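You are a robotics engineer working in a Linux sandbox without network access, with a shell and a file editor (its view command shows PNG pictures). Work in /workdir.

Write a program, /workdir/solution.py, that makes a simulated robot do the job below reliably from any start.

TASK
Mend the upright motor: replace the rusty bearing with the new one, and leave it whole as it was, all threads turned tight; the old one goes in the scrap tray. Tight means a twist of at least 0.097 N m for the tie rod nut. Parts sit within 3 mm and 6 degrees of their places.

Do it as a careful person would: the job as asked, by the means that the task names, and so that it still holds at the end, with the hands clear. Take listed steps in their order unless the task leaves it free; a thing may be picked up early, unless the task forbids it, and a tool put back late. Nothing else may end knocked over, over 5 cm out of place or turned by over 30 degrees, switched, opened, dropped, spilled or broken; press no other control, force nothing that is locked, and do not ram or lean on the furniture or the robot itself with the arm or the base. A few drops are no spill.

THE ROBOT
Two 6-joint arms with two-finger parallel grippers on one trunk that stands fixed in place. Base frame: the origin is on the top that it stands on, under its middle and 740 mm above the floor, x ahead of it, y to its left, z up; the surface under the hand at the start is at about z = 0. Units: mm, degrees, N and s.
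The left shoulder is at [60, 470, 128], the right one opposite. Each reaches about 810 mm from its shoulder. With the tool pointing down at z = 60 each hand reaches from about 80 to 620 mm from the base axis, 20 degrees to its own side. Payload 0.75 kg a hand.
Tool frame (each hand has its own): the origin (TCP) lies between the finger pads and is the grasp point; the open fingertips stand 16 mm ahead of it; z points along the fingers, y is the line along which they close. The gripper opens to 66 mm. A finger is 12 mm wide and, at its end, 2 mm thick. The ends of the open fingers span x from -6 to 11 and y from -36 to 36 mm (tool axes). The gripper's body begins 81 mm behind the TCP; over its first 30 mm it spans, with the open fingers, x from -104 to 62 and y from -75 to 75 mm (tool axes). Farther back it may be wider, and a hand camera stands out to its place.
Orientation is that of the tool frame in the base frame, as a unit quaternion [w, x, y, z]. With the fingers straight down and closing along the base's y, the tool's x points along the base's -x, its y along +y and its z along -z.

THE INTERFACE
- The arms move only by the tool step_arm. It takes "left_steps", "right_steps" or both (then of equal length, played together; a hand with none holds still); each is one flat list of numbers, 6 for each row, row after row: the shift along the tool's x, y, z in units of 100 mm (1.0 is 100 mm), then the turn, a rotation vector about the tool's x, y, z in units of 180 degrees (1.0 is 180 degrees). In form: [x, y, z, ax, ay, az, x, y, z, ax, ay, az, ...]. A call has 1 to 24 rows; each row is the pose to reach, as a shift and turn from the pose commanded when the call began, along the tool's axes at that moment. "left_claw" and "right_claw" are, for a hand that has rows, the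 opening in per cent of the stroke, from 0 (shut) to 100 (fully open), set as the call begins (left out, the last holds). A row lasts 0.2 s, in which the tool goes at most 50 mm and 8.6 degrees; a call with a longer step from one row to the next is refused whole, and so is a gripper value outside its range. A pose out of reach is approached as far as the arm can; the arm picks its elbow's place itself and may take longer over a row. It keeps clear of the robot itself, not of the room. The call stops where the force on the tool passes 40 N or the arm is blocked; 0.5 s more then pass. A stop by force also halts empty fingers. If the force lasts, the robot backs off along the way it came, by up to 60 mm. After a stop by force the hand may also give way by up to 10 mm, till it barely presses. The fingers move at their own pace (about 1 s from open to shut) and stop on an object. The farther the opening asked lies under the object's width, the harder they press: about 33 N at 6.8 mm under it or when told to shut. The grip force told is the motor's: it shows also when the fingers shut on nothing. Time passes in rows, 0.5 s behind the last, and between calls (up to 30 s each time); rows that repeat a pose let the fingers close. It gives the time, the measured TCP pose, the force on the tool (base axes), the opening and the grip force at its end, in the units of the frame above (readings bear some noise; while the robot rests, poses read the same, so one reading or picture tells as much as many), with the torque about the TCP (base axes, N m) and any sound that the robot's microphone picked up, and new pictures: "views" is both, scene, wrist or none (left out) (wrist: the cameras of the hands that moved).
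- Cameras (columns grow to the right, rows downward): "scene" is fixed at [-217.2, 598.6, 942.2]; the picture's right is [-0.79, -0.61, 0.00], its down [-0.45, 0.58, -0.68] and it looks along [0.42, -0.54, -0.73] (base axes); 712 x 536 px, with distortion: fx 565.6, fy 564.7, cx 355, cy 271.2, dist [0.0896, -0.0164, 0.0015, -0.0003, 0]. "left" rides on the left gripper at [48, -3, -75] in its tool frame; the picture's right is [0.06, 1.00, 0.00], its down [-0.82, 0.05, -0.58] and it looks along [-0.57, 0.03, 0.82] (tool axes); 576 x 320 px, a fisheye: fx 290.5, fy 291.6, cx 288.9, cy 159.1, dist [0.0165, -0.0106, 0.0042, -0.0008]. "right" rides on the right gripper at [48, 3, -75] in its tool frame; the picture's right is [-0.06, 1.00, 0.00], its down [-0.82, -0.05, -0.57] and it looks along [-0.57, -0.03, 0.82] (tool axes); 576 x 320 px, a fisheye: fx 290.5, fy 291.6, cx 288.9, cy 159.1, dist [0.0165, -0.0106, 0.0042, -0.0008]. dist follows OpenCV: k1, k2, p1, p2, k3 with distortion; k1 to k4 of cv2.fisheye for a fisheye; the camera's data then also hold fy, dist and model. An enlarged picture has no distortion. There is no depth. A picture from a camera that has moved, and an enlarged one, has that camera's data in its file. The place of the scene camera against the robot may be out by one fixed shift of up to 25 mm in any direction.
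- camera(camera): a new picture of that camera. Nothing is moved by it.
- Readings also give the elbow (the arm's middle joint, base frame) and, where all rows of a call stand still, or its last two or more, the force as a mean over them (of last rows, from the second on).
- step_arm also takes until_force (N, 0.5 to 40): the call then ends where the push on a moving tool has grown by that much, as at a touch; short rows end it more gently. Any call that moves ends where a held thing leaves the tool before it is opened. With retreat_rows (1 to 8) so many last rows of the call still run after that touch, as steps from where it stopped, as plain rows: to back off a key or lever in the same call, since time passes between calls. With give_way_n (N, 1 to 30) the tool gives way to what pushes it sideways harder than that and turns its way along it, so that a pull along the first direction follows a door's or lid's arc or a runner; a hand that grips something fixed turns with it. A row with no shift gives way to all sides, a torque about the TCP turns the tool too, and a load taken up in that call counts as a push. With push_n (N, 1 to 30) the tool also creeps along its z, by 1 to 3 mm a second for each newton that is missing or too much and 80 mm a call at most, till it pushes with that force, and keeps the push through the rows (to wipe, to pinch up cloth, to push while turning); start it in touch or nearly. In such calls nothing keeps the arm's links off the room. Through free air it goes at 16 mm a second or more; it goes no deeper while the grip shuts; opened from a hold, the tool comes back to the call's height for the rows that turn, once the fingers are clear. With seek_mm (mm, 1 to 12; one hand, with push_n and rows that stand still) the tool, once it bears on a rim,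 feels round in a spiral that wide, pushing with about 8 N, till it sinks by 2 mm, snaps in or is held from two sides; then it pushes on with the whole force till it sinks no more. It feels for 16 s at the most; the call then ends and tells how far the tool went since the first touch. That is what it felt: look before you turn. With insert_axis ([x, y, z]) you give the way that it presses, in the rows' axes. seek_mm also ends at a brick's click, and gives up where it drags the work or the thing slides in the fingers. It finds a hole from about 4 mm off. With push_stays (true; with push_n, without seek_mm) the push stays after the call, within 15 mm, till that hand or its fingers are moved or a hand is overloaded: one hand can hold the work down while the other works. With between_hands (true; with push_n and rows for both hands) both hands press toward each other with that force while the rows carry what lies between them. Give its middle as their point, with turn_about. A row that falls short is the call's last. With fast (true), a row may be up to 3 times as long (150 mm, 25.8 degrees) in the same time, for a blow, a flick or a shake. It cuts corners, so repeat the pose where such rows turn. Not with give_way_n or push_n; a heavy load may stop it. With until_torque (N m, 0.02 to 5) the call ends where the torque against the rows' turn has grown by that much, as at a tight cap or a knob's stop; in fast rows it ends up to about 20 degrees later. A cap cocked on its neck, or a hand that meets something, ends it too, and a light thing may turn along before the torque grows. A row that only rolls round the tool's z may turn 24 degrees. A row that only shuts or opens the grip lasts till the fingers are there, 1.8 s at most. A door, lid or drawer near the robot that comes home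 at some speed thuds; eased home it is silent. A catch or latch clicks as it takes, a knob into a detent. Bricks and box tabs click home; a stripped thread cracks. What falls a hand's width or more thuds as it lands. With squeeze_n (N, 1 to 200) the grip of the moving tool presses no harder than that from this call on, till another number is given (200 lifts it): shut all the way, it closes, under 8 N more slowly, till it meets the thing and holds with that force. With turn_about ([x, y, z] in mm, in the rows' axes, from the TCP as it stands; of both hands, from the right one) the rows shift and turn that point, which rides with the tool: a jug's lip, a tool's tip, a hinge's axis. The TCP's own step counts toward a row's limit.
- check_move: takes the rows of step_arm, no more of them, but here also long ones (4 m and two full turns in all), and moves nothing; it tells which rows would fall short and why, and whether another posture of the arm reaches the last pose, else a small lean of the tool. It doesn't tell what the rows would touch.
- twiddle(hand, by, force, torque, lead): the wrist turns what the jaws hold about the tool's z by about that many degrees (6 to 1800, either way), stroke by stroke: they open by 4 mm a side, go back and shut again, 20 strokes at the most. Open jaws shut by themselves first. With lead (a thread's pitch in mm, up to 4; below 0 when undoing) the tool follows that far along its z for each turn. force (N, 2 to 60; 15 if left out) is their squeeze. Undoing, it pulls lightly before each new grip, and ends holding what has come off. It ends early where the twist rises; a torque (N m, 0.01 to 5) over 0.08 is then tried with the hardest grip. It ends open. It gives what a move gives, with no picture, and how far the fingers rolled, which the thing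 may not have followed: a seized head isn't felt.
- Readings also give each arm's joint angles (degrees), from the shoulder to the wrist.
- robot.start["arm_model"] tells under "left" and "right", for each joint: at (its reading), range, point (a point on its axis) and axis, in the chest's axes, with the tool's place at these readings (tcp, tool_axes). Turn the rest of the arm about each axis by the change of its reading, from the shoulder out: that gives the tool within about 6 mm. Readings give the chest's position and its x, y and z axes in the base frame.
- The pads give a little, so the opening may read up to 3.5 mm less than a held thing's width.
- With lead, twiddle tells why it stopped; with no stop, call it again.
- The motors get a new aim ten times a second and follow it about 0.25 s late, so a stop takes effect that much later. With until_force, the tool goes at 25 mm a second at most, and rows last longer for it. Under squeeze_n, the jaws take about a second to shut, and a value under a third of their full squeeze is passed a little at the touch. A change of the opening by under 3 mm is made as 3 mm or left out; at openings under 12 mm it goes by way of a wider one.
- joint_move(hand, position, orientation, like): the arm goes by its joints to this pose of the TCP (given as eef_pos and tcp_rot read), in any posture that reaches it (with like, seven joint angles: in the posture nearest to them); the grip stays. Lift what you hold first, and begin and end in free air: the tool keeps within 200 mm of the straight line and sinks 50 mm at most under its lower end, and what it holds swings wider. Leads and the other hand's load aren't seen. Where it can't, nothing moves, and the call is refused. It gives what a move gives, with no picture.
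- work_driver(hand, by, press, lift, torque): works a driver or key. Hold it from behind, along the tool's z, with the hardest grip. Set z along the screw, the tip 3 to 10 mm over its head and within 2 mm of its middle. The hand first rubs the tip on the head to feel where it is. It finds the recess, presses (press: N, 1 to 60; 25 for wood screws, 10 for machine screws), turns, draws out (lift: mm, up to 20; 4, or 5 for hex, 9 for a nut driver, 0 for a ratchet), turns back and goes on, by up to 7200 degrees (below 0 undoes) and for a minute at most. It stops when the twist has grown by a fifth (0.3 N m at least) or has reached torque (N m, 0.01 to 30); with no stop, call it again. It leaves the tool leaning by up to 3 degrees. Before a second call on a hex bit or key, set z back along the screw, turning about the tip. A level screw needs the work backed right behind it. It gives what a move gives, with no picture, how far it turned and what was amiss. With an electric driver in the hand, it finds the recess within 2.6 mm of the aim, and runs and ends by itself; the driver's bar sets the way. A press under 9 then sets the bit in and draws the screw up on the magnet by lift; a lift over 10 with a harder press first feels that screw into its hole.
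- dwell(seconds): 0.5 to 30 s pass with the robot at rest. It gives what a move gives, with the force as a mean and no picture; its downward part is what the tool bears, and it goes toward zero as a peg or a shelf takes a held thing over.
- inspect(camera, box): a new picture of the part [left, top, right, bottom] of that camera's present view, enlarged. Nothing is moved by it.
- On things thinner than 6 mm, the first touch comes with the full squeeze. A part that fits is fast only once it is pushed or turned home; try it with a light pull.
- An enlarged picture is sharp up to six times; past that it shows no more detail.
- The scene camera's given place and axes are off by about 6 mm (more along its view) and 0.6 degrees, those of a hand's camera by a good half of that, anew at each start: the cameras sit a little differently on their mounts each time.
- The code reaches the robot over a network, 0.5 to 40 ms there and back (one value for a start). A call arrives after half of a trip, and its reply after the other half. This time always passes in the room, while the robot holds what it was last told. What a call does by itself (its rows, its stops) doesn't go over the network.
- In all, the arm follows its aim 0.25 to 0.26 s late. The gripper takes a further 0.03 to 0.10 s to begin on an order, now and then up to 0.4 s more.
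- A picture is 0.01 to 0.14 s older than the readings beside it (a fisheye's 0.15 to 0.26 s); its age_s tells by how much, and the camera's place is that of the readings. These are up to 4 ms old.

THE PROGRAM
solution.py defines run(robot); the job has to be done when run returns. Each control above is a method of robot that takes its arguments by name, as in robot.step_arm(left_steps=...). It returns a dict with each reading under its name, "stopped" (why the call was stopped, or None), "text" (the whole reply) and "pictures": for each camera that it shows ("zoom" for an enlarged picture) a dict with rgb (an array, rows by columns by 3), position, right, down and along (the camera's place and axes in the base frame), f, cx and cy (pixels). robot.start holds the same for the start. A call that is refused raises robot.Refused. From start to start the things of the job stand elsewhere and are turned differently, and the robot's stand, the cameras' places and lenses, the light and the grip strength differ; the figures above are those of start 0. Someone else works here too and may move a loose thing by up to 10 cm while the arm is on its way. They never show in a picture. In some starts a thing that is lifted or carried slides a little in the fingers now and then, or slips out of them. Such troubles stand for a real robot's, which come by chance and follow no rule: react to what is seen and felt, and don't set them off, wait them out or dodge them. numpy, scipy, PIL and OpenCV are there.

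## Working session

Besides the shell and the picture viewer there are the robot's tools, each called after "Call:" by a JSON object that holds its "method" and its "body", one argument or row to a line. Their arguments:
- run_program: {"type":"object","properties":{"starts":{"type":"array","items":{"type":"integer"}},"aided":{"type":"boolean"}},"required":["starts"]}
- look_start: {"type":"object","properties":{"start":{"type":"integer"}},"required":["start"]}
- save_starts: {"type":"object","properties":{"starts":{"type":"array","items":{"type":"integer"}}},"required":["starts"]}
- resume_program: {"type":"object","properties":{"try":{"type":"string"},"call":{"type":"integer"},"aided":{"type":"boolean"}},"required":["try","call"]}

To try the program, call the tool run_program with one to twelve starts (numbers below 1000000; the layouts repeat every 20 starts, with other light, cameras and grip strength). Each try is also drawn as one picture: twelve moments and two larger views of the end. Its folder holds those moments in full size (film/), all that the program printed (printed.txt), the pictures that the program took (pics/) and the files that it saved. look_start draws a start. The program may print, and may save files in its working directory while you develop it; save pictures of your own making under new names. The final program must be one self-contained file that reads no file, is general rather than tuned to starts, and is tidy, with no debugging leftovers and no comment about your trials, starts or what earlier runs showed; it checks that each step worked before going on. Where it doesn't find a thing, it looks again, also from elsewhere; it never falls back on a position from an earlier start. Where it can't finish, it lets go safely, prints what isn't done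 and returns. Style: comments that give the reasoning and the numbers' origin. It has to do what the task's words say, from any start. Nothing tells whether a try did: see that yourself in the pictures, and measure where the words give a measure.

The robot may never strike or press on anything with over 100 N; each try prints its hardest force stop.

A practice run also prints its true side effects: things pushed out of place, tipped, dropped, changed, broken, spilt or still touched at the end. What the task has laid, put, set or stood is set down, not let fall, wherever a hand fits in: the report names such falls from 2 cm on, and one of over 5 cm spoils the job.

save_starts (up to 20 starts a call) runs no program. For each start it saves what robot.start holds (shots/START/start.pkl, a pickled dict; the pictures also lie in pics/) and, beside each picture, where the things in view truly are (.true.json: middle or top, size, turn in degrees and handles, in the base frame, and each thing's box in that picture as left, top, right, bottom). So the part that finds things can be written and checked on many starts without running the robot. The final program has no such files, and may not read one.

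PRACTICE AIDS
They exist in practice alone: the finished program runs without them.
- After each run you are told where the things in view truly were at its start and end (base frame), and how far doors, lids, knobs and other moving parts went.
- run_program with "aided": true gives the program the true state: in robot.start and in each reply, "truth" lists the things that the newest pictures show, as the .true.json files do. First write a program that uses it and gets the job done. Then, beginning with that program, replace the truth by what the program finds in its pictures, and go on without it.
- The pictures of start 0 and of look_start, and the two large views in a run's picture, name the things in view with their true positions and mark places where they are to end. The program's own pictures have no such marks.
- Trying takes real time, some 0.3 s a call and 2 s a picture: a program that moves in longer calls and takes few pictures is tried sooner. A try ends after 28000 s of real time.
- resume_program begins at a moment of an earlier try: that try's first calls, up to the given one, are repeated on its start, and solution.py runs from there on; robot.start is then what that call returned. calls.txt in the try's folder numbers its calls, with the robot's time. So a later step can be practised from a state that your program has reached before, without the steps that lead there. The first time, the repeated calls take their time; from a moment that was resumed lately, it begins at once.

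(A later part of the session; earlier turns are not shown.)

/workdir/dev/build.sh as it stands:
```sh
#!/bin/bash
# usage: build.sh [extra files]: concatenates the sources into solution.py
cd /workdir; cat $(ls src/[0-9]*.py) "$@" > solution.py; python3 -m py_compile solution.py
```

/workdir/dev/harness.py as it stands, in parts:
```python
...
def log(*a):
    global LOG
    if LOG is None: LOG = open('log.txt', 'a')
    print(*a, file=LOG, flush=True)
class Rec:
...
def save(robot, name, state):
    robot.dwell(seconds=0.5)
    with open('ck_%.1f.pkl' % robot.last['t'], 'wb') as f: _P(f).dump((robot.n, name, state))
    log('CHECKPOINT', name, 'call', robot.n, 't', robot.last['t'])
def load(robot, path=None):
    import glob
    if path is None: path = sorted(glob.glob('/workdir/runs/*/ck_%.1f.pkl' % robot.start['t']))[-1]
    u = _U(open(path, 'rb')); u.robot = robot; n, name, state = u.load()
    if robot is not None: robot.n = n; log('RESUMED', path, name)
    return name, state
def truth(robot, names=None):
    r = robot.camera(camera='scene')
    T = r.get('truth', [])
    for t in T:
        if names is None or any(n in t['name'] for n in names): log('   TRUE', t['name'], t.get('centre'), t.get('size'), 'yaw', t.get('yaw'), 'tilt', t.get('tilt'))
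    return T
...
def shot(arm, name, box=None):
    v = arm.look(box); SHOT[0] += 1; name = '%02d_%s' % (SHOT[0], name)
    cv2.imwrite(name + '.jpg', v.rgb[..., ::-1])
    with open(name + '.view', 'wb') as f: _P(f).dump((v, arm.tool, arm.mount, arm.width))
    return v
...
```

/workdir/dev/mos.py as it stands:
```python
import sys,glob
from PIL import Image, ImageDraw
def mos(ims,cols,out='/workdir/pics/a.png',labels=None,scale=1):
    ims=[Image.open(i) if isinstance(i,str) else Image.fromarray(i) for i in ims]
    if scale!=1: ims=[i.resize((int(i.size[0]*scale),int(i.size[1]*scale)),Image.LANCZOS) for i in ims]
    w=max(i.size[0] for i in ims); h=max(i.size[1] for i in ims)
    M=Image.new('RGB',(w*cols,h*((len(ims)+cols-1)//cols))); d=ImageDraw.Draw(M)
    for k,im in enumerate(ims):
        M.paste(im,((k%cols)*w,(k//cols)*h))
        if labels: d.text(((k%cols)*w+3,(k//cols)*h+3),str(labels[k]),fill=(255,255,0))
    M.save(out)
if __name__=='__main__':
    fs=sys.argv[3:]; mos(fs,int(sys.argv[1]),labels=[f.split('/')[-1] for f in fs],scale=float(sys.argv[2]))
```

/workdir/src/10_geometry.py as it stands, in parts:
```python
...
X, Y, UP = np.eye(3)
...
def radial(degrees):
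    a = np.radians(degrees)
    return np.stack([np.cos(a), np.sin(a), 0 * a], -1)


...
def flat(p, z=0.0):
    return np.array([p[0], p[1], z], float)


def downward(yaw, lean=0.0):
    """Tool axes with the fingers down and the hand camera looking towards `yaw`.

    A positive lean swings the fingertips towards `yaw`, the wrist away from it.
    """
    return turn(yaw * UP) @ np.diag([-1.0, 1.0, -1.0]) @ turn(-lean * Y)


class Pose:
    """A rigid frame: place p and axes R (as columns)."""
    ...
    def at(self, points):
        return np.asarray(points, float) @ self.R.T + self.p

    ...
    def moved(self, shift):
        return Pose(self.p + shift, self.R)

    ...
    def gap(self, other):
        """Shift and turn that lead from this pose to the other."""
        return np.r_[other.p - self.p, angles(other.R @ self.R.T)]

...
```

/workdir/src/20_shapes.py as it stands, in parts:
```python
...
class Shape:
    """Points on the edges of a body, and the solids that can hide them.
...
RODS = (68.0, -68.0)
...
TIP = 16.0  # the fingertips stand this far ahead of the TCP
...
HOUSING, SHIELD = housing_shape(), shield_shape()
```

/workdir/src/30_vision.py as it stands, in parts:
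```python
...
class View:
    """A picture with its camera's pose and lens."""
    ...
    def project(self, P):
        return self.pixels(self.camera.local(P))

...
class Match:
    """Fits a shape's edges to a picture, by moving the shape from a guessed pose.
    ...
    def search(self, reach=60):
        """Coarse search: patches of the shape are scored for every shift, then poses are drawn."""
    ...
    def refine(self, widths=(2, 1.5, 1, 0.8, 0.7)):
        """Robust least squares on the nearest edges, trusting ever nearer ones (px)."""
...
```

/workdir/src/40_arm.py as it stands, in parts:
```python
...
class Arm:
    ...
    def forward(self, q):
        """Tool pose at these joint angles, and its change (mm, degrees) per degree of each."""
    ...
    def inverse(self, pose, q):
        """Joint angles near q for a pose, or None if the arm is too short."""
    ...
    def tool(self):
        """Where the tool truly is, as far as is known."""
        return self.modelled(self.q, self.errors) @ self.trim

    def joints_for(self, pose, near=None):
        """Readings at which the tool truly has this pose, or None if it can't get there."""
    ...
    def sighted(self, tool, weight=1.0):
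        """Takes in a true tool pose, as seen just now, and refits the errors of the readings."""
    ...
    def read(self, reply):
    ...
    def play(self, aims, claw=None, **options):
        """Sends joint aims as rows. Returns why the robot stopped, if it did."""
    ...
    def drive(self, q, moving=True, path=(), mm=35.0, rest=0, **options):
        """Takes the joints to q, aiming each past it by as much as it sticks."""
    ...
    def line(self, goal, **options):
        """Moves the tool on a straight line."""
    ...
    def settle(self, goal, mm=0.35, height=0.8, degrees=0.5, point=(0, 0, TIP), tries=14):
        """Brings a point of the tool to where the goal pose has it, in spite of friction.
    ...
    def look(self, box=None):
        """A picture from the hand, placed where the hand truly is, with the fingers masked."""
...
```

View /workdir/pics/a.png

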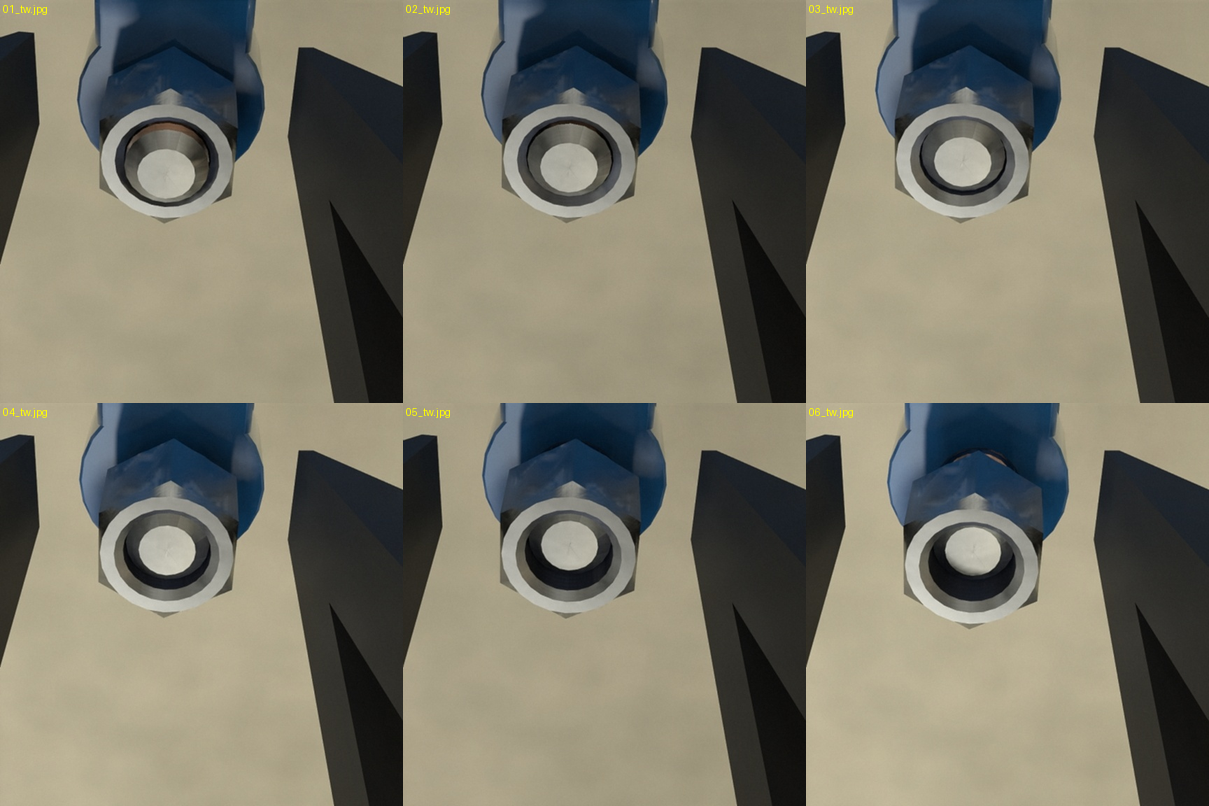

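```bash
cd /workdir; cat > dev/common.py <<'EOF'
class Ex:
    def __init__(s,robot,a,b,motor): s.robot,s.a,s.b,s.motor=robot,a,b,motor; s.M=motor.p; s.S=Shape(HOUSING,SHIELD)
    def fix(s,spread=[.7]*3+[2]*3,tag=''):
        a=s.a; a.read(s.robot.dwell(seconds=.5))
        v=a.look(); m=Match(v,s.S,s.motor,v.camera.p,spread).search().refine(); t0=a.tool
        a.sighted(s.motor@m.pose.inverse()@t0); log('fix',tag,'%.2f %.0f'%(m.score,m.support),t0.gap(a.tool),a.tool.at(TIP*UP)-s.M); return m
    def roll(s,by,lift=0,n=None,**o):
        a=s.a; aim=a.aim+np.linalg.solve(a.forward(a.aim)[1],[0,0,lift,0,0,0]); aim[5]+=by
        return a.play(list(np.linspace(a.aim,aim,(n or int(abs(by)/(20 if lift==0 else 8))+1)+1)[1:]),**o)
    def st(s,tag):
        a=s.a; log(tag,'q6 %.1f'%a.q[5],'lag',a.aim-a.q,'tw %.2f w %.1f g %.1f'%(a.twist,a.width,a.grip),a.force,a.tool.at(TIP*UP)-s.M,'%.1f'%a.tool.yaw)
    def claw(s,w,**o): s.a.play([s.a.aim],claw=w,**o)
    def go(s,g,z=215,**o):
        a=s.a; t=a.tool
        if t.p[2]<z-5: a.line(Pose(flat(t.p,z),t.R))
        q=a.joints_for(Pose(flat(g.p,max(z,g.p[2])),g.R)); a.drive(q,**o)
        if g.p[2]<z: a.line(g)
EOF
cat > dev/t4.py <<'EOF'
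def run(robot):
    robot=Rec(robot)
    _,(a,b,motor)=load(robot); e=Ex(robot,a,b,motor); M=e.M
    for j,y in enumerate(RODS):
        z=154.5
        if j:
            e.go(Pose(M+[0,y,185],downward(150)),claw=26); e.fix()
            g=Pose(M+[0,y,165],downward(150)); a.line(g); a.settle(g); e.fix(); a.line(Pose(M+[0,y,z],downward(150)),mm=4)
        for k in range(14):
            if k or not j: e.roll(-300 if k else -120)
            e.fix(); g=Pose(M+[0,y,z],downward(150)); a.settle(g,mm=.8); e.claw(0); e.st('shut')
            e.roll(300); e.st('rolled'); z+=1.04
            if k>=5:
                z0=a.tool.p[2]; e.roll(0,5,n=3); e.st('pulled'); truth(robot,['nut'])
                if a.tool.p[2]-z0>2.5: break
                e.roll(0,-5,n=2)
            e.claw(26)
        shot(a,'off',(230,90,350,210))
        t=a.tool; a.line(t.moved(20*UP),mm=5); shot(a,'up',(230,90,350,210)); truth(robot,['nut'])
        save(robot,'nutoff',e)
        g=Pose(M+[-30+50*j,170,45],downward(90)); e.go(g); e.st('over'); shot(a,'held',(230,90,350,210))
        for k in range(12):
            a.line(Pose(flat(g.p,26-k*1.0),g.R),mm=4); e.st('down')
        truth(robot,['nut']); e.claw(26); shot(a,'put',(230,90,350,210));  truth(robot,['nut'])
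    g=Pose(M+[0,0,200],downward(0)); e.go(g,claw=66); e.fix(); shot(a,'hub')
    save(robot,'nutsoff',e)
EOF
dev/build.sh dev/harness.py dev/common.py dev/t4.py
```

```text
(no output)
```

Call:
{"method": "resume_program", "body": {
  "try": "011_start0",
  "call": 27,
  "aided": true
}}

```text
start 0: the program ran to its end; ended at 439 s after 348 calls; force stops 0; side effects: none; picture: runs/013_start0/film.png
truly, at the start (base frame, mm): ribbed end shield middle [200.0, 100.0, 139.0], turned -90.0 degrees; new bearing middle [27.0, -95.0, 6.0], turned -101.0 degrees; tie rod nut middle [200.0, 168.0, 142.0], turned -90.0 degrees; tie rod nut middle [200.0, 32.0, 142.0], turned -90.0 degrees; scrap tray top [213.0, -157.0, 4.0], turned -52.0 degrees; scrap tray middle [213.0, -157.0, 16.0], turned -52.0 degrees; leaflet middle [567.0, 304.0, 133.0], turned -88.0 degrees
truly, at the end (base frame, mm): ribbed end shield middle [200.0, 100.0, 139.0], turned -90.0 degrees; new bearing middle [27.0, -95.0, 6.0], turned -101.0 degrees; tie rod nut middle [200.0, 168.0, 149.0], turned 149.0 degrees; tie rod nut middle [222.0, 270.0, 6.0], turned 30.0 degrees; scrap tray top [213.0, -157.0, 4.0], turned -52.0 degrees; scrap tray middle [213.0, -157.0, 16.0], turned -52.0 degrees; leaflet middle [567.0, 304.0, 133.0], turned -88.0 degrees
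```

```bash
cd /workdir; cat runs/013_start0/log.txt | grep -v "^fix\|^shut" | sed 's/lag \[[^]]*\]//' | cut -c1-160; python3 dev/mos.py 4 0.5 runs/013_start0/0*.jpg
```

```text
RESUMED /workdir/runs/011_start0/ck_21.9.pkl at
rolled q6 153.6  tw 0.07 w 12.2 g 32.9 [-1.2  1.4 -0.6] [ -0.29  68.25 138.84] -91.2
rolled q6 153.9  tw 0.11 w 12.2 g 33.4 [ 1.1 -1.8  4.3] [ -0.01  68.37 140.14] -91.1
rolled q6 154.5  tw 0.09 w 12.2 g 33.2 [0.2 0.  1.9] [ -0.24  68.62 141.06] -90.5
rolled q6 154.1  tw 0.13 w 12.2 g 33.3 [-1.1  0.3  2.3] [  0.01  68.94 142.15] -90.7
rolled q6 153.7  tw 0.08 w 12.2 g 33.2 [-0.9  1.2  0. ] [ -0.02  67.55 143.06] -91.1
rolled q6 154.2  tw 0.11 w 12.2 g 32.9 [-0.8  2.5  2.6] [ -0.07  68.54 143.83] -90.6
pulled q6 154.5  tw 0.05 w 12.2 g 33.2 [-0.3  1.4 -9.9] [ -0.17  68.54 143.83] -90.2
   TRUE tie rod nut [200.0, 168.0, 148.0] [15.0, 13.0, 11.0] yaw -91.0 tilt 0
   TRUE tie rod nut [200.0, 32.0, 142.0] [15.0, 13.0, 11.0] yaw -90.0 tilt 0
rolled q6 154.4  tw 0.10 w 12.2 g 33.0 [0.5 0.4 0.1] [ -0.17  68.36 145.37] -90.5
pulled q6 154.7  tw 0.10 w 12.2 g 33.2 [ 0.4  1.1 -9.4] [ -0.27  68.37 145.47] -90.2
   TRUE tie rod nut [200.0, 168.0, 149.0] [15.0, 13.0, 11.0] yaw -150.0 tilt 0
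   TRUE tie rod nut [200.0, 32.0, 142.0] [15.0, 13.0, 11.0] yaw -90.0 tilt 0
rolled q6 154.0  tw 0.09 w 12.2 g 33.1 [-0.3  1.2  0.3] [ -0.11  68.25 145.89] -90.9
pulled q6 154.3  tw 0.08 w 12.2 g 33.5 [-0.8  1.1 -5.4] [ -0.07  68.78 147.7 ] -90.4
   TRUE tie rod nut [200.0, 168.0, 151.0] [15.0, 13.0, 11.0] yaw 149.0 tilt 1
   TRUE tie rod nut [200.0, 32.0, 142.0] [15.0, 13.0, 11.0] yaw -90.0 tilt 0
rolled q6 154.0  tw 0.12 w 12.2 g 33.3 [ 0.   0.5 -0.8] [ -0.    67.89 146.52] -90.8
pulled q6 154.3  tw 0.09 w 12.2 g 32.8 [ 1.2 -0.8 -3.1] [ -0.47  68.97 147.92] -90.5
   TRUE tie rod nut [200.0, 168.0, 151.0] [15.0, 13.0, 11.0] yaw 90.0 tilt 0
   TRUE tie rod nut [200.0, 32.0, 142.0] [15.0, 13.0, 11.0] yaw -90.0 tilt 0
rolled q6 153.8  tw 0.10 w 12.2 g 33.0 [ 0.  -0.5 -0.5] [ -0.28  68.49 148.32] -91.0
pulled q6 154.0  tw 0.12 w 12.2 g 32.8 [ 0.3  0.  -4. ] [ -0.    68.5  149.83] -90.7
   TRUE tie rod nut [200.0, 168.0, 151.0] [15.0, 13.0, 11.0] yaw 29.0 tilt 0
   TRUE tie rod nut [200.0, 32.0, 142.0] [15.0, 13.0, 11.0] yaw -90.0 tilt 0
rolled q6 154.4  tw 0.03 w 12.2 g 33.8 [ 2.1 -0.6 -0.2] [ -0.21  67.86 149.32] -90.6
pulled q6 154.8  tw 0.07 w 12.2 g 33.4 [ 1.2 -0.4 -4.3] [ -0.3   68.78 149.92] -90.2
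   TRUE tie rod nut [200.0, 168.0, 150.0] [15.0, 13.0, 11.0] yaw -29.0 tilt 0
   TRUE tie rod nut [200.0, 32.0, 142.0] [15.0, 13.0, 11.0] yaw -90.0 tilt 0
rolled q6 154.5  tw 0.08 w 12.2 g 33.2 [0.2 0.6 0.4] [ -0.27  68.04 150.2 ] -90.5
pulled q6 154.8  tw 0.10 w 12.2 g 32.6 [-0.4  0.5 -4. ] [ -0.51  68.7  151.9 ] -90.1
   TRUE tie rod nut [200.0, 168.0, 151.0] [15.0, 13.0, 11.0] yaw -90.0 tilt 1
   TRUE tie rod nut [200.0, 32.0, 142.0] [15.0, 13.0, 11.0] yaw -90.0 tilt 0
rolled q6 153.9  tw 0.06 w 12.2 g 32.7 [-1.5  3.  -0.5] [ -0.34  68.3  151.81] -91.0
pulled q6 154.3  tw 0.06 w 12.2 g 32.8 [-0.6  0.6 -4.7] [ -0.38  68.52 153.91] -90.5
   TRUE tie rod nut [200.0, 168.0, 152.0] [15.0, 13.0, 11.0] yaw -150.0 tilt 1
   TRUE tie rod nut [200.0, 32.0, 142.0] [15.0, 13.0, 11.0] yaw -90.0 tilt 0
rolled q6 154.7  tw 0.07 w 12.2 g 33.4 [-0.2 -0.6  0.4] [ -0.03  67.88 152.01] -90.5
pulled q6 154.7  tw 0.08 w 12.2 g 33.0 [-0.5 -2.7 -5. ] [ -0.5   68.09 152.93] -90.3
   TRUE tie rod nut [200.0, 168.0, 150.0] [15.0, 13.0, 11.0] yaw 149.0 tilt 0
   TRUE tie rod nut [200.0, 32.0, 142.0] [15.0, 13.0, 11.0] yaw -90.0 tilt 0
   TRUE tie rod nut [200.0, 168.0, 149.0] [15.0, 13.0, 11.0] yaw 149.0 tilt 0
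   TRUE tie rod nut [200.0, 32.0, 142.0] [15.0, 13.0, 11.0] yaw -90.0 tilt 0
CHECKPOINT nutoff call 191 t 227.1
over q6 150.6  tw -0.10 w 25.9 g 0.0 [-0.2 -2.1  2.9] [-27.83 171.02  30.12] -89.7
down q6 150.8  tw 0.05 w 25.9 g 0.2 [ 1.4 -1.3  3.9] [-29.03 168.85   9.13] -90.0
down q6 151.4  tw 0.06 w 25.9 g 0.1 [ 3.6 -4.6 -1.1] [-29.57 168.55  10.01] -90.0
down q6 151.5  tw -0.06 w 25.9 g 0.1 [-0.1 -2.5  3. ] [-30.43 169.83   6.22] -89.9
down q6 150.3  tw -0.09 w 25.9 g 0.1 [ 0.9 -4.  -2.1] [-29.39 169.96   7.14] -90.1
down q6 150.4  tw 0.07 w 25.9 g 0.1 [ 1.6 -0.2  2.1] [-28.96 169.63   4.94] -90.1
down q6 150.7  tw 0.06 w 25.9 g 0.0 [ 2.8 -4.  -2. ] [-29.53 169.59   6.33] -90.1
down q6 150.8  tw 0.10 w 25.9 g 0.1 [2. 0. 3.] [-30.32 171.45   3.83] -90.1
down q6 151.3  tw -0.01 w 25.9 g 0.1 [-0.8  4.2 -0.9] [-31.65 170.41   2.33] -89.9
down q6 150.5  tw -0.07 w 25.9 g 0.1 [-4.3  4.6 -0.4] [-28.62 169.85   2.24] -89.9
down q6 151.2  tw 0.08 w 25.9 g 0.0 [ 2.1 -1.   2.6] [-29.82 169.77   0.32] -89.9
down q6 151.2  tw -0.04 w 25.9 g 0.1 [-1.2  2.2  0.3] [-30.43 171.32  -0.37] -89.9
down q6 151.2  tw 0.04 w 26.2 g 0.7 [-0.6  3.1 11. ] [-30.43 171.42  -0.47] -89.9
   TRUE tie rod nut [200.0, 168.0, 149.0] [15.0, 13.0, 11.0] yaw 149.0 tilt 0
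   TRUE tie rod nut [200.0, 32.0, 142.0] [15.0, 13.0, 11.0] yaw -90.0 tilt 0
   TRUE tie rod nut [200.0, 168.0, 149.0] [15.0, 13.0, 11.0] yaw 149.0 tilt 0
   TRUE tie rod nut [200.0, 32.0, 142.0] [15.0, 13.0, 11.0] yaw -90.0 tilt 0
rolled q6 161.2  tw 0.08 w 12.2 g 32.9 [-0.7 -0.1 -0.9] [ -0.4  -68.36 139.83] -90.6
rolled q6 161.3  tw 0.13 w 12.2 g 33.0 [-0.9 -0.1  0.9] [ -0.49 -68.08 140.91] -90.5
rolled q6 161.3  tw 0.12 w 12.2 g 33.2 [-0.9  1.8 -0.4] [ -0.29 -68.3  142.04] -90.4
rolled q6 160.7  tw 0.09 w 12.2 g 33.6 [-0.8  0.   1. ] [ -0.4  -67.59 142.63] -90.9
rolled q6 160.9  tw 0.12 w 12.2 g 33.0 [ 0.1  1.2 -0.3] [ -0.29 -67.84 143.7 ] -90.9
rolled q6 161.7  tw 0.11 w 12.2 g 33.2 [ 0.7 -1.   2.1] [ -0.43 -68.73 144.93] -90.1
pulled q6 161.9  tw 0.12 w 12.2 g 33.1 [-0.8  4.4 -8.8] [ -0.43 -68.73 144.93] -90.0
   TRUE tie rod nut [200.0, 32.0, 148.0] [15.0, 13.0, 11.0] yaw -90.0 tilt 0
rolled q6 161.0  tw 0.13 w 12.2 g 33.1 [ 0.4 -2.8  1.9] [ -0.18 -67.92 145.72] -90.7
pulled q6 161.1  tw 0.11 w 12.2 g 33.1 [ -2.2   7.9 -11.3] [ -0.23 -67.93 145.73] -90.6
   TRUE tie rod nut [200.0, 32.0, 149.0] [15.0, 13.0, 11.0] yaw -151.0 tilt 0
rolled q6 160.8  tw 0.07 w 12.2 g 33.5 [-1.2  2.1  0.6] [ -0.56 -68.26 146.45] -91.0
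pulled q6 161.1  tw 0.09 w 12.2 g 33.5 [-0.3  3.7 -4.6] [ -0.56 -67.72 148.55] -90.7
   TRUE tie rod nut [200.0, 32.0, 151.0] [15.0, 13.0, 11.0] yaw 149.0 tilt 0
rolled q6 161.0  tw 0.12 w 12.2 g 33.1 [-0.1 -0.5  0.5] [  0.09 -68.69 147.38] -90.9
pulled q6 161.4  tw 0.11 w 12.2 g 33.2 [-1.5  4.8 -4.1] [ -0.19 -68.32 149.77] -90.5
   TRUE tie rod nut [200.0, 32.0, 152.0] [15.0, 13.0, 11.0] yaw 89.0 tilt 1
rolled q6 161.3  tw 0.07 w 12.2 g 33.5 [-0.1  2.9 -0.5] [ -0.17 -68.17 147.59] -90.6
pulled q6 161.4  tw 0.07 w 12.2 g 32.6 [-2.   5.3 -4.5] [ -0.21 -68.55 150.71] -90.5
   TRUE tie rod nut [200.0, 32.0, 153.0] [15.0, 13.0, 11.0] yaw 29.0 tilt 1
   TRUE tie rod nut [200.0, 33.0, 171.0] [15.0, 13.0, 11.0] yaw 30.0 tilt 1
CHECKPOINT nutoff call 348 t 413.0
over q6 140.8  tw -0.18 w 12.2 g 32.8 [-0.2 -3.2  2.9] [ 20.65 170.17  28.18] -89.7
down q6 140.7  tw -0.07 w 12.2 g 32.7 [ 1.2 -0.6  3.2] [ 21.59 169.29   9.7 ] -89.8
down q6 140.9  tw -0.09 w 12.2 g 32.7 [ 3.9 -3.7 -2. ] [ 21.25 168.97   9.89] -89.8
down q6 141.2  tw 0.04 w 12.2 g 33.5 [ 2.1 -1.2  2.8] [ 19.8  169.53   7.79] -90.3
down q6 140.5  tw -0.08 w 12.2 g 32.9 [-0.9 -1.9  2.6] [ 19.27 169.99   5.83] -90.3
down q6 140.4  tw 0.01 w 12.2 g 33.2 [ 4.2 -5.2 -1.3] [ 19.76 169.48   6.82] -90.3
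down q6 141.5  tw 0.01 w 12.2 g 32.6 [ 0.6 -0.6  3. ] [ 19.93 170.56   4.41] -89.8
down q6 140.9  tw -0.12 w 12.2 g 32.8 [-3.3  2.4  0.1] [ 20.52 169.38   4.44] -89.8
down q6 141.0  tw 0.10 w 12.2 g 33.1 [ 2.   0.4 10.4] [ 21.61 168.97   3.71] -90.1
down q6 140.6  tw -0.06 w 12.2 g 32.9 [1.  1.3 9.9] [ 21.59 168.84   3.72] -90.2
down q6 141.3  tw 0.12 w 12.2 g 32.9 [ 3.   1.2 17.2] [ 21.61 168.88   3.52] -89.8
down q6 140.4  tw -0.09 w 12.2 g 33.5 [-1.   1.7 20. ] [ 21.55 168.67   3.34] -90.1
down q6 140.5  tw 0.08 w 12.2 g 32.8 [ 0.5  0.9 21.6] [ 21.63 168.76   1.74] -90.1
   TRUE tie rod nut [200.0, 168.0, 149.0] [15.0, 13.0, 11.0] yaw 149.0 tilt 0
   TRUE tie rod nut [222.0, 270.0, 6.0] [15.0, 13.0, 11.0] yaw 30.0 tilt 0
   TRUE tie rod nut [200.0, 168.0, 149.0] [15.0, 13.0, 11.0] yaw 149.0 tilt 0
   TRUE tie rod nut [222.0, 270.0, 6.0] [15.0, 13.0, 11.0] yaw 30.0 tilt 0
CHECKPOINT nutsoff call 375 t 438.9
```

View /workdir/pics/a.png

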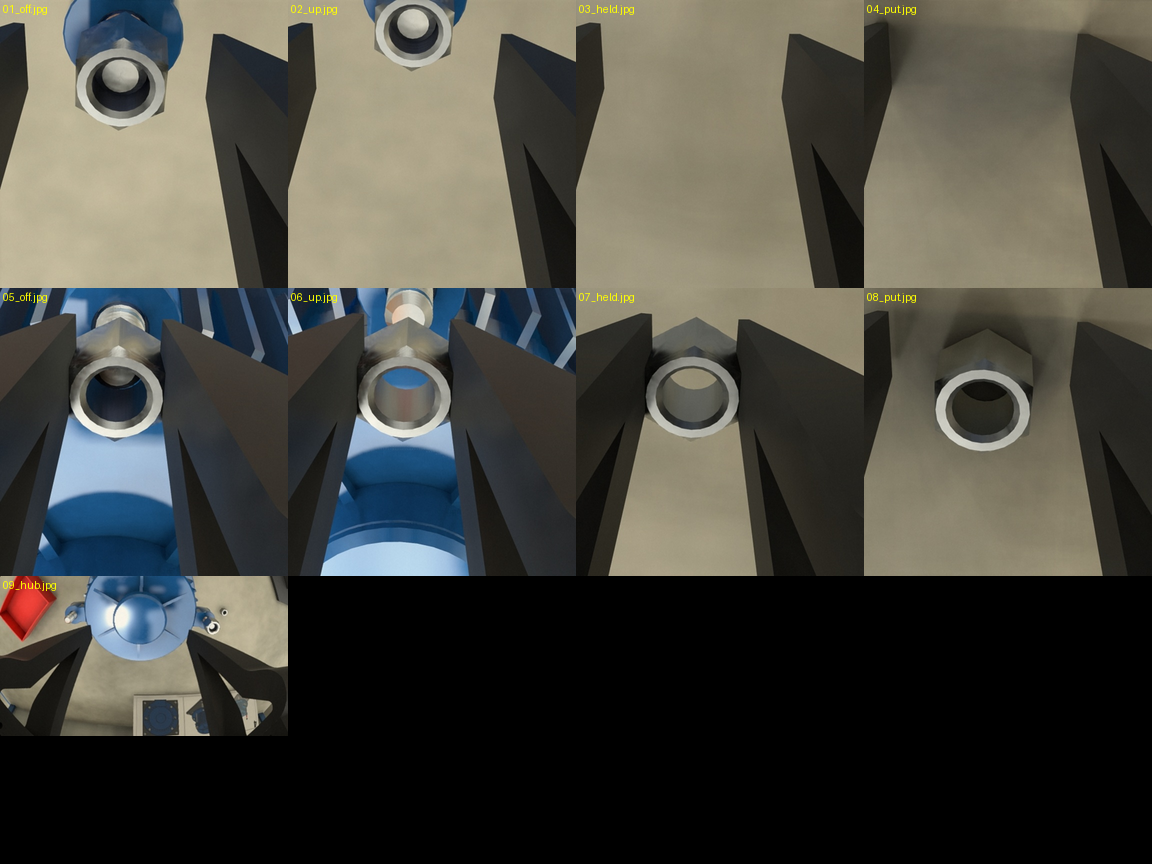

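```bash
cd /workdir; cat > dev/t5.py <<'EOF'
def run(robot):
    robot=Rec(robot)
    _,e=load(robot); a=e.a; M=e.M
    g=Pose(M+[0,68,180],downward(-90)); e.go(g,claw=26); e.fix()
    g=Pose(M+[0,68,162],downward(-90)); a.line(g,mm=4); e.fix(); a.settle(g); e.claw(0); e.st('shut')
    a.line(a.tool.moved(20*UP),mm=4); e.st('up')
    g=Pose(M+[-30,170,45],downward(90)); e.go(g); a.line(Pose(flat(g.p,17.5),g.R),mm=4); e.st('down'); e.claw(26)
    g=Pose(M+[0,0,185],downward(0)); e.go(g,claw=66); e.fix(); 
    g=Pose(M+[0,0,157],downward(0)); a.line(g,mm=4); e.fix(); a.settle(g); shot(a,'hub'); e.claw(0); e.st('shut'); shot(a,'hub')
    save(robot,'shield',e)
    for k in range(8):
        e.roll(0,4,n=2); e.st('lift'); truth(robot,['shield'])
    shot(a,'lifted')
    a.line(Pose(flat(g.p,225),g.R),mm=6); e.st('up'); shot(a,'lifted'); truth(robot)
    v=View(robot.camera(camera='scene')['pictures']['scene']); u=v.project(M+150*UP)
    r=robot.inspect(camera='scene',box=[int(x) for x in (*(u-60),*(u+60))]); cv2.imwrite('scene.jpg',r['pictures']['zoom']['rgb'][...,::-1])
    g=Pose(M+[130,130,60],downward(0)); e.go(g,z=225); e.st('over'); shot(a,'over'); truth(robot,['shield'])
    a.line(Pose(flat(g.p,31),g.R),mm=4); e.st('down'); truth(robot,['shield']); e.claw(66); truth(robot,['shield'])
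    e.S=HOUSING
    for yaw,d,z in ((0,0,215),(0,0,180),(-90,0,180),(-45,-25,175),(-135,-25,175)):
        g=Pose(M+d*radial(float(yaw))+z*UP,downward(yaw)); e.go(g); e.fix(); shot(a,'open'); v=a.look(); u=v.project(M+125*UP); shot(a,'open',(u[0]-100,max(0,u[1]-100),u[0]+100,max(0,u[1]-100)+200))
    truth(robot)
    save(robot,'open',e)
EOF
dev/build.sh dev/harness.py dev/common.py dev/t5.py
```

```text
(no output)
```

Call:
{"method": "resume_program", "body": {
  "try": "013_start0",
  "call": 375,
  "aided": true
}}

```text
start 0: the program ran to its end; ended at 535 s after 117 calls; force stops 0; side effects: none; picture: runs/014_start0/film.png
truly, at the start (base frame, mm): ribbed end shield middle [200.0, 100.0, 139.0], turned -90.0 degrees; new bearing middle [27.0, -95.0, 6.0], turned -101.0 degrees; tie rod nut middle [200.0, 168.0, 142.0], turned -90.0 degrees; tie rod nut middle [200.0, 32.0, 142.0], turned -90.0 degrees; scrap tray top [213.0, -157.0, 4.0], turned -52.0 degrees; scrap tray middle [213.0, -157.0, 16.0], turned -52.0 degrees; leaflet middle [567.0, 304.0, 133.0], turned -88.0 degrees
truly, at the end (base frame, mm): ribbed end shield middle [329.0, 229.0, 14.0], turned -90.0 degrees; new bearing middle [27.0, -95.0, 6.0], turned -101.0 degrees; tie rod nut middle [171.0, 268.0, 6.0], turned -30.0 degrees; tie rod nut middle [222.0, 270.0, 6.0], turned 30.0 degrees; rusty bearing middle [200.0, 100.0, 141.0], turned -90.0 degrees; scrap tray top [213.0, -157.0, 4.0], turned -52.0 degrees; scrap tray middle [213.0, -157.0, 16.0], turned -52.0 degrees; leaflet middle [567.0, 304.0, 133.0], turned -88.0 degrees
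```

```bash
cd /workdir; cat runs/014_start0/log.txt | grep -v "tray\|leaflet" | sed 's/lag \[[^]]*\]//' | cut -c1-160; python3 dev/mos.py 3 0.8 runs/014_start0/0[2-5]*.jpg runs/014_start0/scene.jpg runs/014_start0/06*.jpg; cp pics/a.png pics/b.png;  python3 dev/mos.py 3 0.8 runs/014_start0/{07,09,11,13,15,14}*.jpg
```

```text
RESUMED /workdir/runs/013_start0/ck_438.9.pkl nutsoff
fix  0.51 389 [ 0.07  0.48 -0.24  0.47 -0.55  0.03] [ -0.5   69.01 162.01]
fix  0.52 365 [-0.49 -0.08 -0.26  0.1   0.04 -0.12] [ -0.92  67.62 145.42]
shut q6 -25.4  tw 0.00 w 12.2 g 33.1 [-0.1  -0.24 -0.32] [  0.46  67.18 146.33] 90.1
up q6 -25.3  tw 0.01 w 12.2 g 33.0 [-0.2  0.6 -3.8] [  0.01  66.48 166.11] 90.2
down q6 151.7  tw 0.01 w 12.2 g 33.0 [-1.3  2.8 19.1] [-29.36 168.77   2.85] -89.6
fix  0.54 253 [ 0.26  0.34  0.19 -0.36 -0.43  0.  ] [  0.92   0.24 167.7 ]
fix  0.58 207 [-0.13 -0.22 -0.18 -0.09  0.01  0.1 ] [  0.88  -1.91 137.72]
shut q6 68.4  tw -0.00 w 46.7 g 32.8 [-0.48  1.36 -0.34] [  0.4   -0.21 141.  ] 179.9
CHECKPOINT shield call 422 t 491.0
lift q6 68.4  tw 0.02 w 46.7 g 33.1 [-1.   3.5 -3.4] [  0.49   0.21 142.19] 179.9
   TRUE ribbed end shield [200.0, 100.0, 140.0] [156.0, 112.0, 28.0] yaw -90.0 tilt 0
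lift q6 68.3  tw 0.01 w 46.7 g 32.7 [ 0.1  2.6 -7.2] [  0.25   0.23 144.4 ] 179.9
   TRUE ribbed end shield [200.0, 100.0, 142.0] [156.0, 112.0, 28.0] yaw -90.0 tilt 0
lift q6 68.4  tw -0.03 w 46.7 g 33.1 [-1.7  1.2 -7. ] [  0.45   0.39 147.3 ] 179.9
   TRUE ribbed end shield [200.0, 100.0, 145.0] [156.0, 112.0, 28.0] yaw -90.0 tilt 0
lift q6 68.4  tw 0.05 w 46.7 g 32.8 [ 0.9  0.7 -8.6] [  0.21   0.41 149.91] 180.0
   TRUE ribbed end shield [200.0, 100.0, 148.0] [156.0, 112.0, 28.0] yaw -90.0 tilt 1
lift q6 68.4  tw -0.04 w 46.7 g 33.0 [-0.3  1.3 -7.6] [  0.3    0.53 154.7 ] 180.0
   TRUE ribbed end shield [200.0, 100.0, 153.0] [156.0, 112.0, 28.0] yaw -90.0 tilt 1
lift q6 68.4  tw 0.01 w 46.7 g 32.7 [-0.6  1.5 -7.3] [  0.4    0.65 157.2 ] 179.9
   TRUE ribbed end shield [200.0, 100.0, 155.0] [156.0, 112.0, 28.0] yaw -90.0 tilt 1
lift q6 68.4  tw 0.01 w 46.7 g 32.9 [ 0.2  0.3 -6.7] [  0.36   0.17 160.81] 179.9
   TRUE ribbed end shield [200.0, 100.0, 159.0] [156.0, 112.0, 28.0] yaw -90.0 tilt 1
lift q6 68.5  tw 0.02 w 46.7 g 32.2 [-0.9  1.6 -7. ] [  0.06   0.29 164.9 ] 179.9
   TRUE ribbed end shield [200.0, 100.0, 163.0] [156.0, 112.0, 28.0] yaw -90.0 tilt 1
up q6 68.4  tw 0.07 w 46.7 g 32.9 [-0.3 -0.2 -5.9] [ -0.86  -0.15 206.09] 179.9
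   TRUE ribbed end shield [199.0, 100.0, 204.0] [156.0, 112.0, 28.0] yaw -90.0 tilt 0
   TRUE new bearing [27.0, -95.0, 6.0] [35.0, 35.0, 11.0] yaw -101.0 tilt 0
   TRUE tie rod nut [171.0, 268.0, 6.0] [15.0, 13.0, 11.0] yaw -30.0 tilt 0
   TRUE tie rod nut [222.0, 270.0, 6.0] [15.0, 13.0, 11.0] yaw 30.0 tilt 0
over q6 40.4  tw -0.10 w 46.7 g 32.3 [1.4 0.  0.2] [130.76 128.98  46.03] -179.9
   TRUE ribbed end shield [330.0, 229.0, 44.0] [156.0, 112.0, 28.0] yaw -90.0 tilt 1
down q6 40.4  tw 0.05 w 46.7 g 33.1 [ 2.1 -1.   4.6] [129.59 127.89  16.63] 179.6
   TRUE ribbed end shield [329.0, 229.0, 14.0] [156.0, 112.0, 28.0] yaw -90.0 tilt 0
   TRUE ribbed end shield [329.0, 229.0, 14.0] [156.0, 112.0, 28.0] yaw -90.0 tilt 0
fix  0.41 91 [ 0.07  0.6   0.4   0.04 -0.07  0.03] [ -0.74  -1.44 199.53]
fix  0.38 60 [-0.13 -0.2   0.08  0.06 -0.02 -0.02] [  1.94  -0.12 162.89]
fix  0.35 52 [ 0.02  0.1   0.12  0.28 -0.14 -0.04] [  0.05  -1.07 164.95]
fix  0.42 95 [ 0.26 -0.56 -0.34 -0.03 -0.07  0.01] [-19.12  17.25 158.83]
fix  0.52 162 [ 0.16  0.29 -0.03  0.23 -0.27 -0.05] [ 18.93  17.69 159.52]
   TRUE ribbed end shield [329.0, 229.0, 14.0] [156.0, 112.0, 28.0] yaw -90.0 tilt 0
   TRUE new bearing [27.0, -95.0, 6.0] [35.0, 35.0, 11.0] yaw -101.0 tilt 0
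   TRUE tie rod nut [171.0, 268.0, 6.0] [15.0, 13.0, 11.0] yaw -30.0 tilt 0
   TRUE tie rod nut [222.0, 270.0, 6.0] [15.0, 13.0, 11.0] yaw 30.0 tilt 0
   TRUE rusty bearing [200.0, 100.0, 141.0] [35.0, 35.0, 11.0] yaw -90.0 tilt 0
CHECKPOINT open call 492 t 535.3
```

View /workdir/pics/b.png

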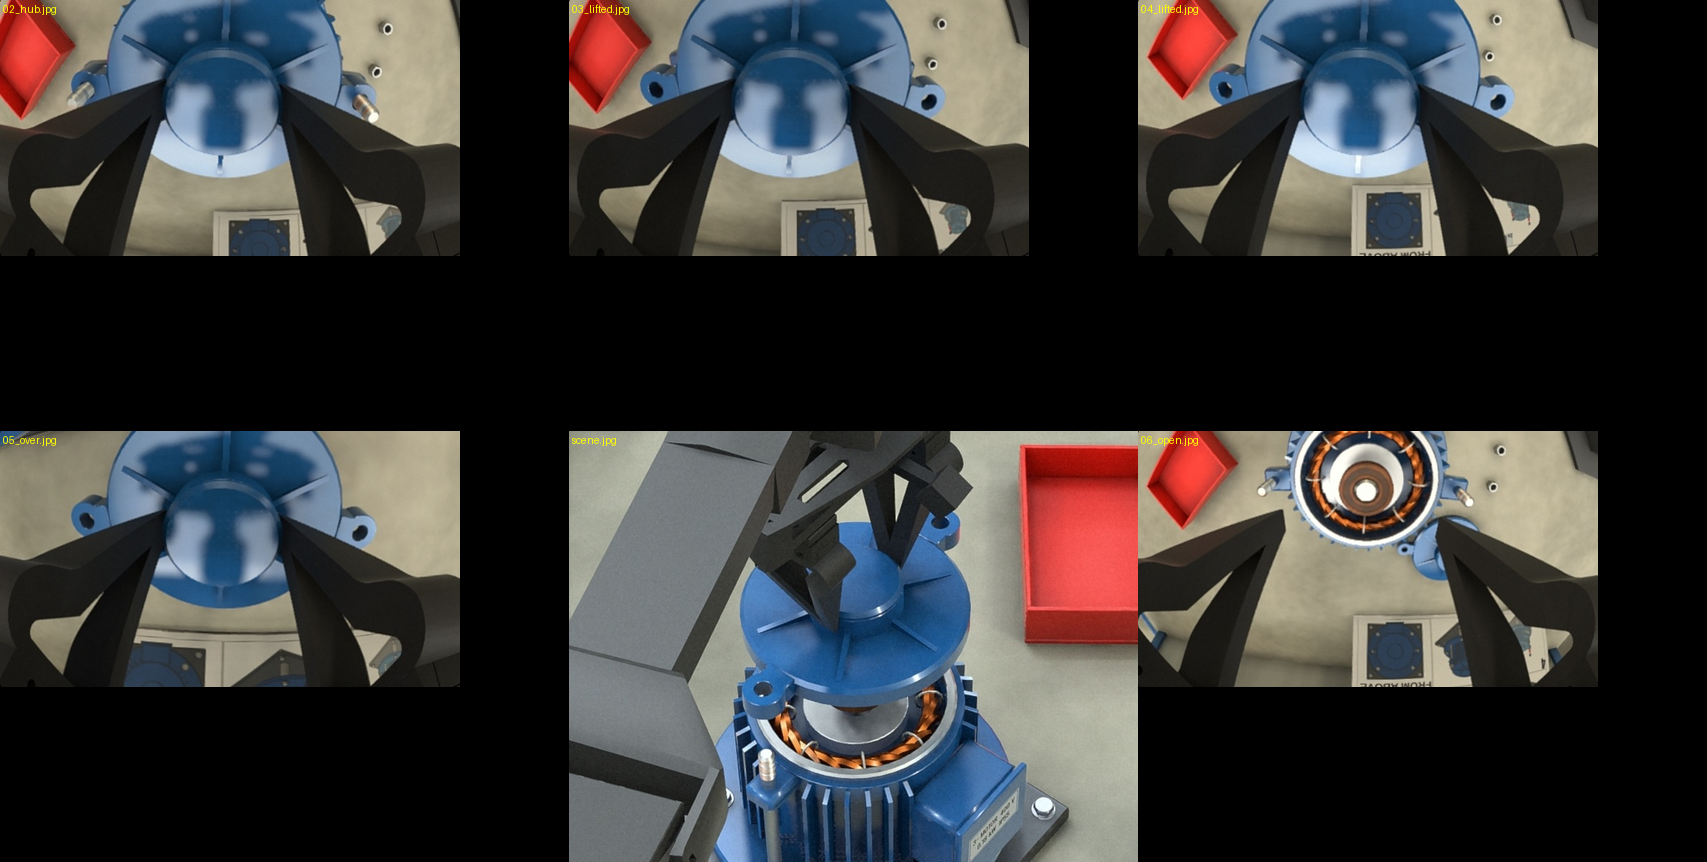

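View /workdir/pics/a.png

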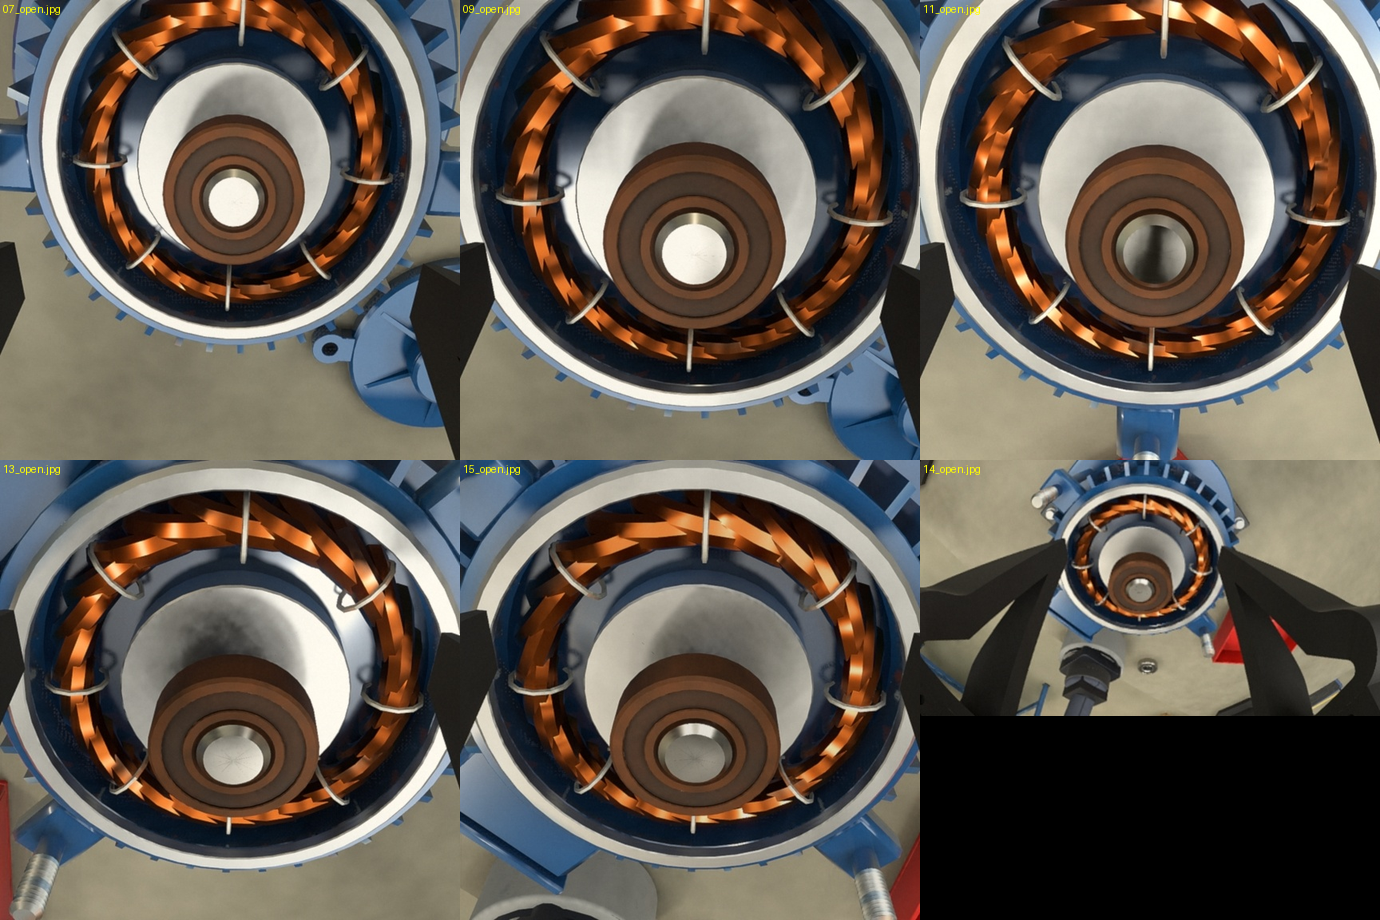

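```bash
cd /workdir; cat > dev/t6.py <<'EOF'
def run(robot):
    robot=Rec(robot)
    _,e=load(robot); a=e.a; M=e.M
    g=Pose(M+[0,0,175],downward(-90)); e.go(g,z=190,claw=50); e.fix(); 
    g=Pose(M+[0,0,153.5],downward(-90)); a.line(g.moved(2*UP),mm=4); e.fix(); a.settle(g); shot(a,'at',(190,60,390,260)); e.claw(0); e.st('shut'); shot(a,'shut',(190,60,390,260))
    save(robot,'bearing',e)
    for k in range(8):
        e.roll(0,4,n=2); e.st('lift'); truth(robot,['rusty'])
    shot(a,'lifted',(190,60,390,260))
    a.line(Pose(flat(g.p,200),g.R),mm=6); e.st('up'); truth(robot,['rusty'])
    g=Pose(M+[-100,170,45],downward(0)); e.go(g); shot(a,'held',(190,60,390,260)); a.line(Pose(flat(g.p,17.5),g.R),mm=4); e.st('down'); e.claw(50); shot(a,'put',(190,60,390,260))
    for yaw,d,z in ((0,0,215),(0,0,180),(-90,0,180),(-45,-25,175),(-135,-25,175),(-60,-45,160)):
        g=Pose(M+d*radial(float(yaw))+z*UP,downward(yaw)); e.go(g,claw=66); e.fix(); shot(a,'bare'); v=a.look(); u=v.project(M+125*UP); shot(a,'bare',(u[0]-100,min(120,max(0,u[1]-100)),u[0]+100,min(120,max(0,u[1]-100))+200))
    truth(robot)
    save(robot,'bare',e)
EOF
dev/build.sh dev/harness.py dev/common.py dev/t6.py
```

```text
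(no output)
```

Call:
{"method": "resume_program", "body": {
  "try": "014_start0",
  "call": 492,
  "aided": true
}}

```text
start 0: the program ran to its end; ended at 608 s after 89 calls; force stops 0; side effects: rb worn was dropped, not set down; picture: runs/015_start0/film.png
truly, at the start (base frame, mm): ribbed end shield middle [200.0, 100.0, 139.0], turned -90.0 degrees; new bearing middle [27.0, -95.0, 6.0], turned -101.0 degrees; tie rod nut middle [200.0, 168.0, 142.0], turned -90.0 degrees; tie rod nut middle [200.0, 32.0, 142.0], turned -90.0 degrees; scrap tray top [213.0, -157.0, 4.0], turned -52.0 degrees; scrap tray middle [213.0, -157.0, 16.0], turned -52.0 degrees; leaflet middle [567.0, 304.0, 133.0], turned -88.0 degrees
truly, at the end (base frame, mm): ribbed end shield middle [329.0, 229.0, 14.0], turned -90.0 degrees; new bearing middle [27.0, -95.0, 6.0], turned -101.0 degrees; tie rod nut middle [171.0, 268.0, 6.0], turned -30.0 degrees; tie rod nut middle [222.0, 270.0, 6.0], turned 30.0 degrees; rusty bearing middle [114.0, 250.0, 6.0], turned -13.0 degrees; scrap tray top [213.0, -157.0, 4.0], turned -52.0 degrees; scrap tray middle [213.0, -157.0, 16.0], turned -52.0 degrees; leaflet middle [567.0, 304.0, 133.0], turned -88.0 degrees
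```

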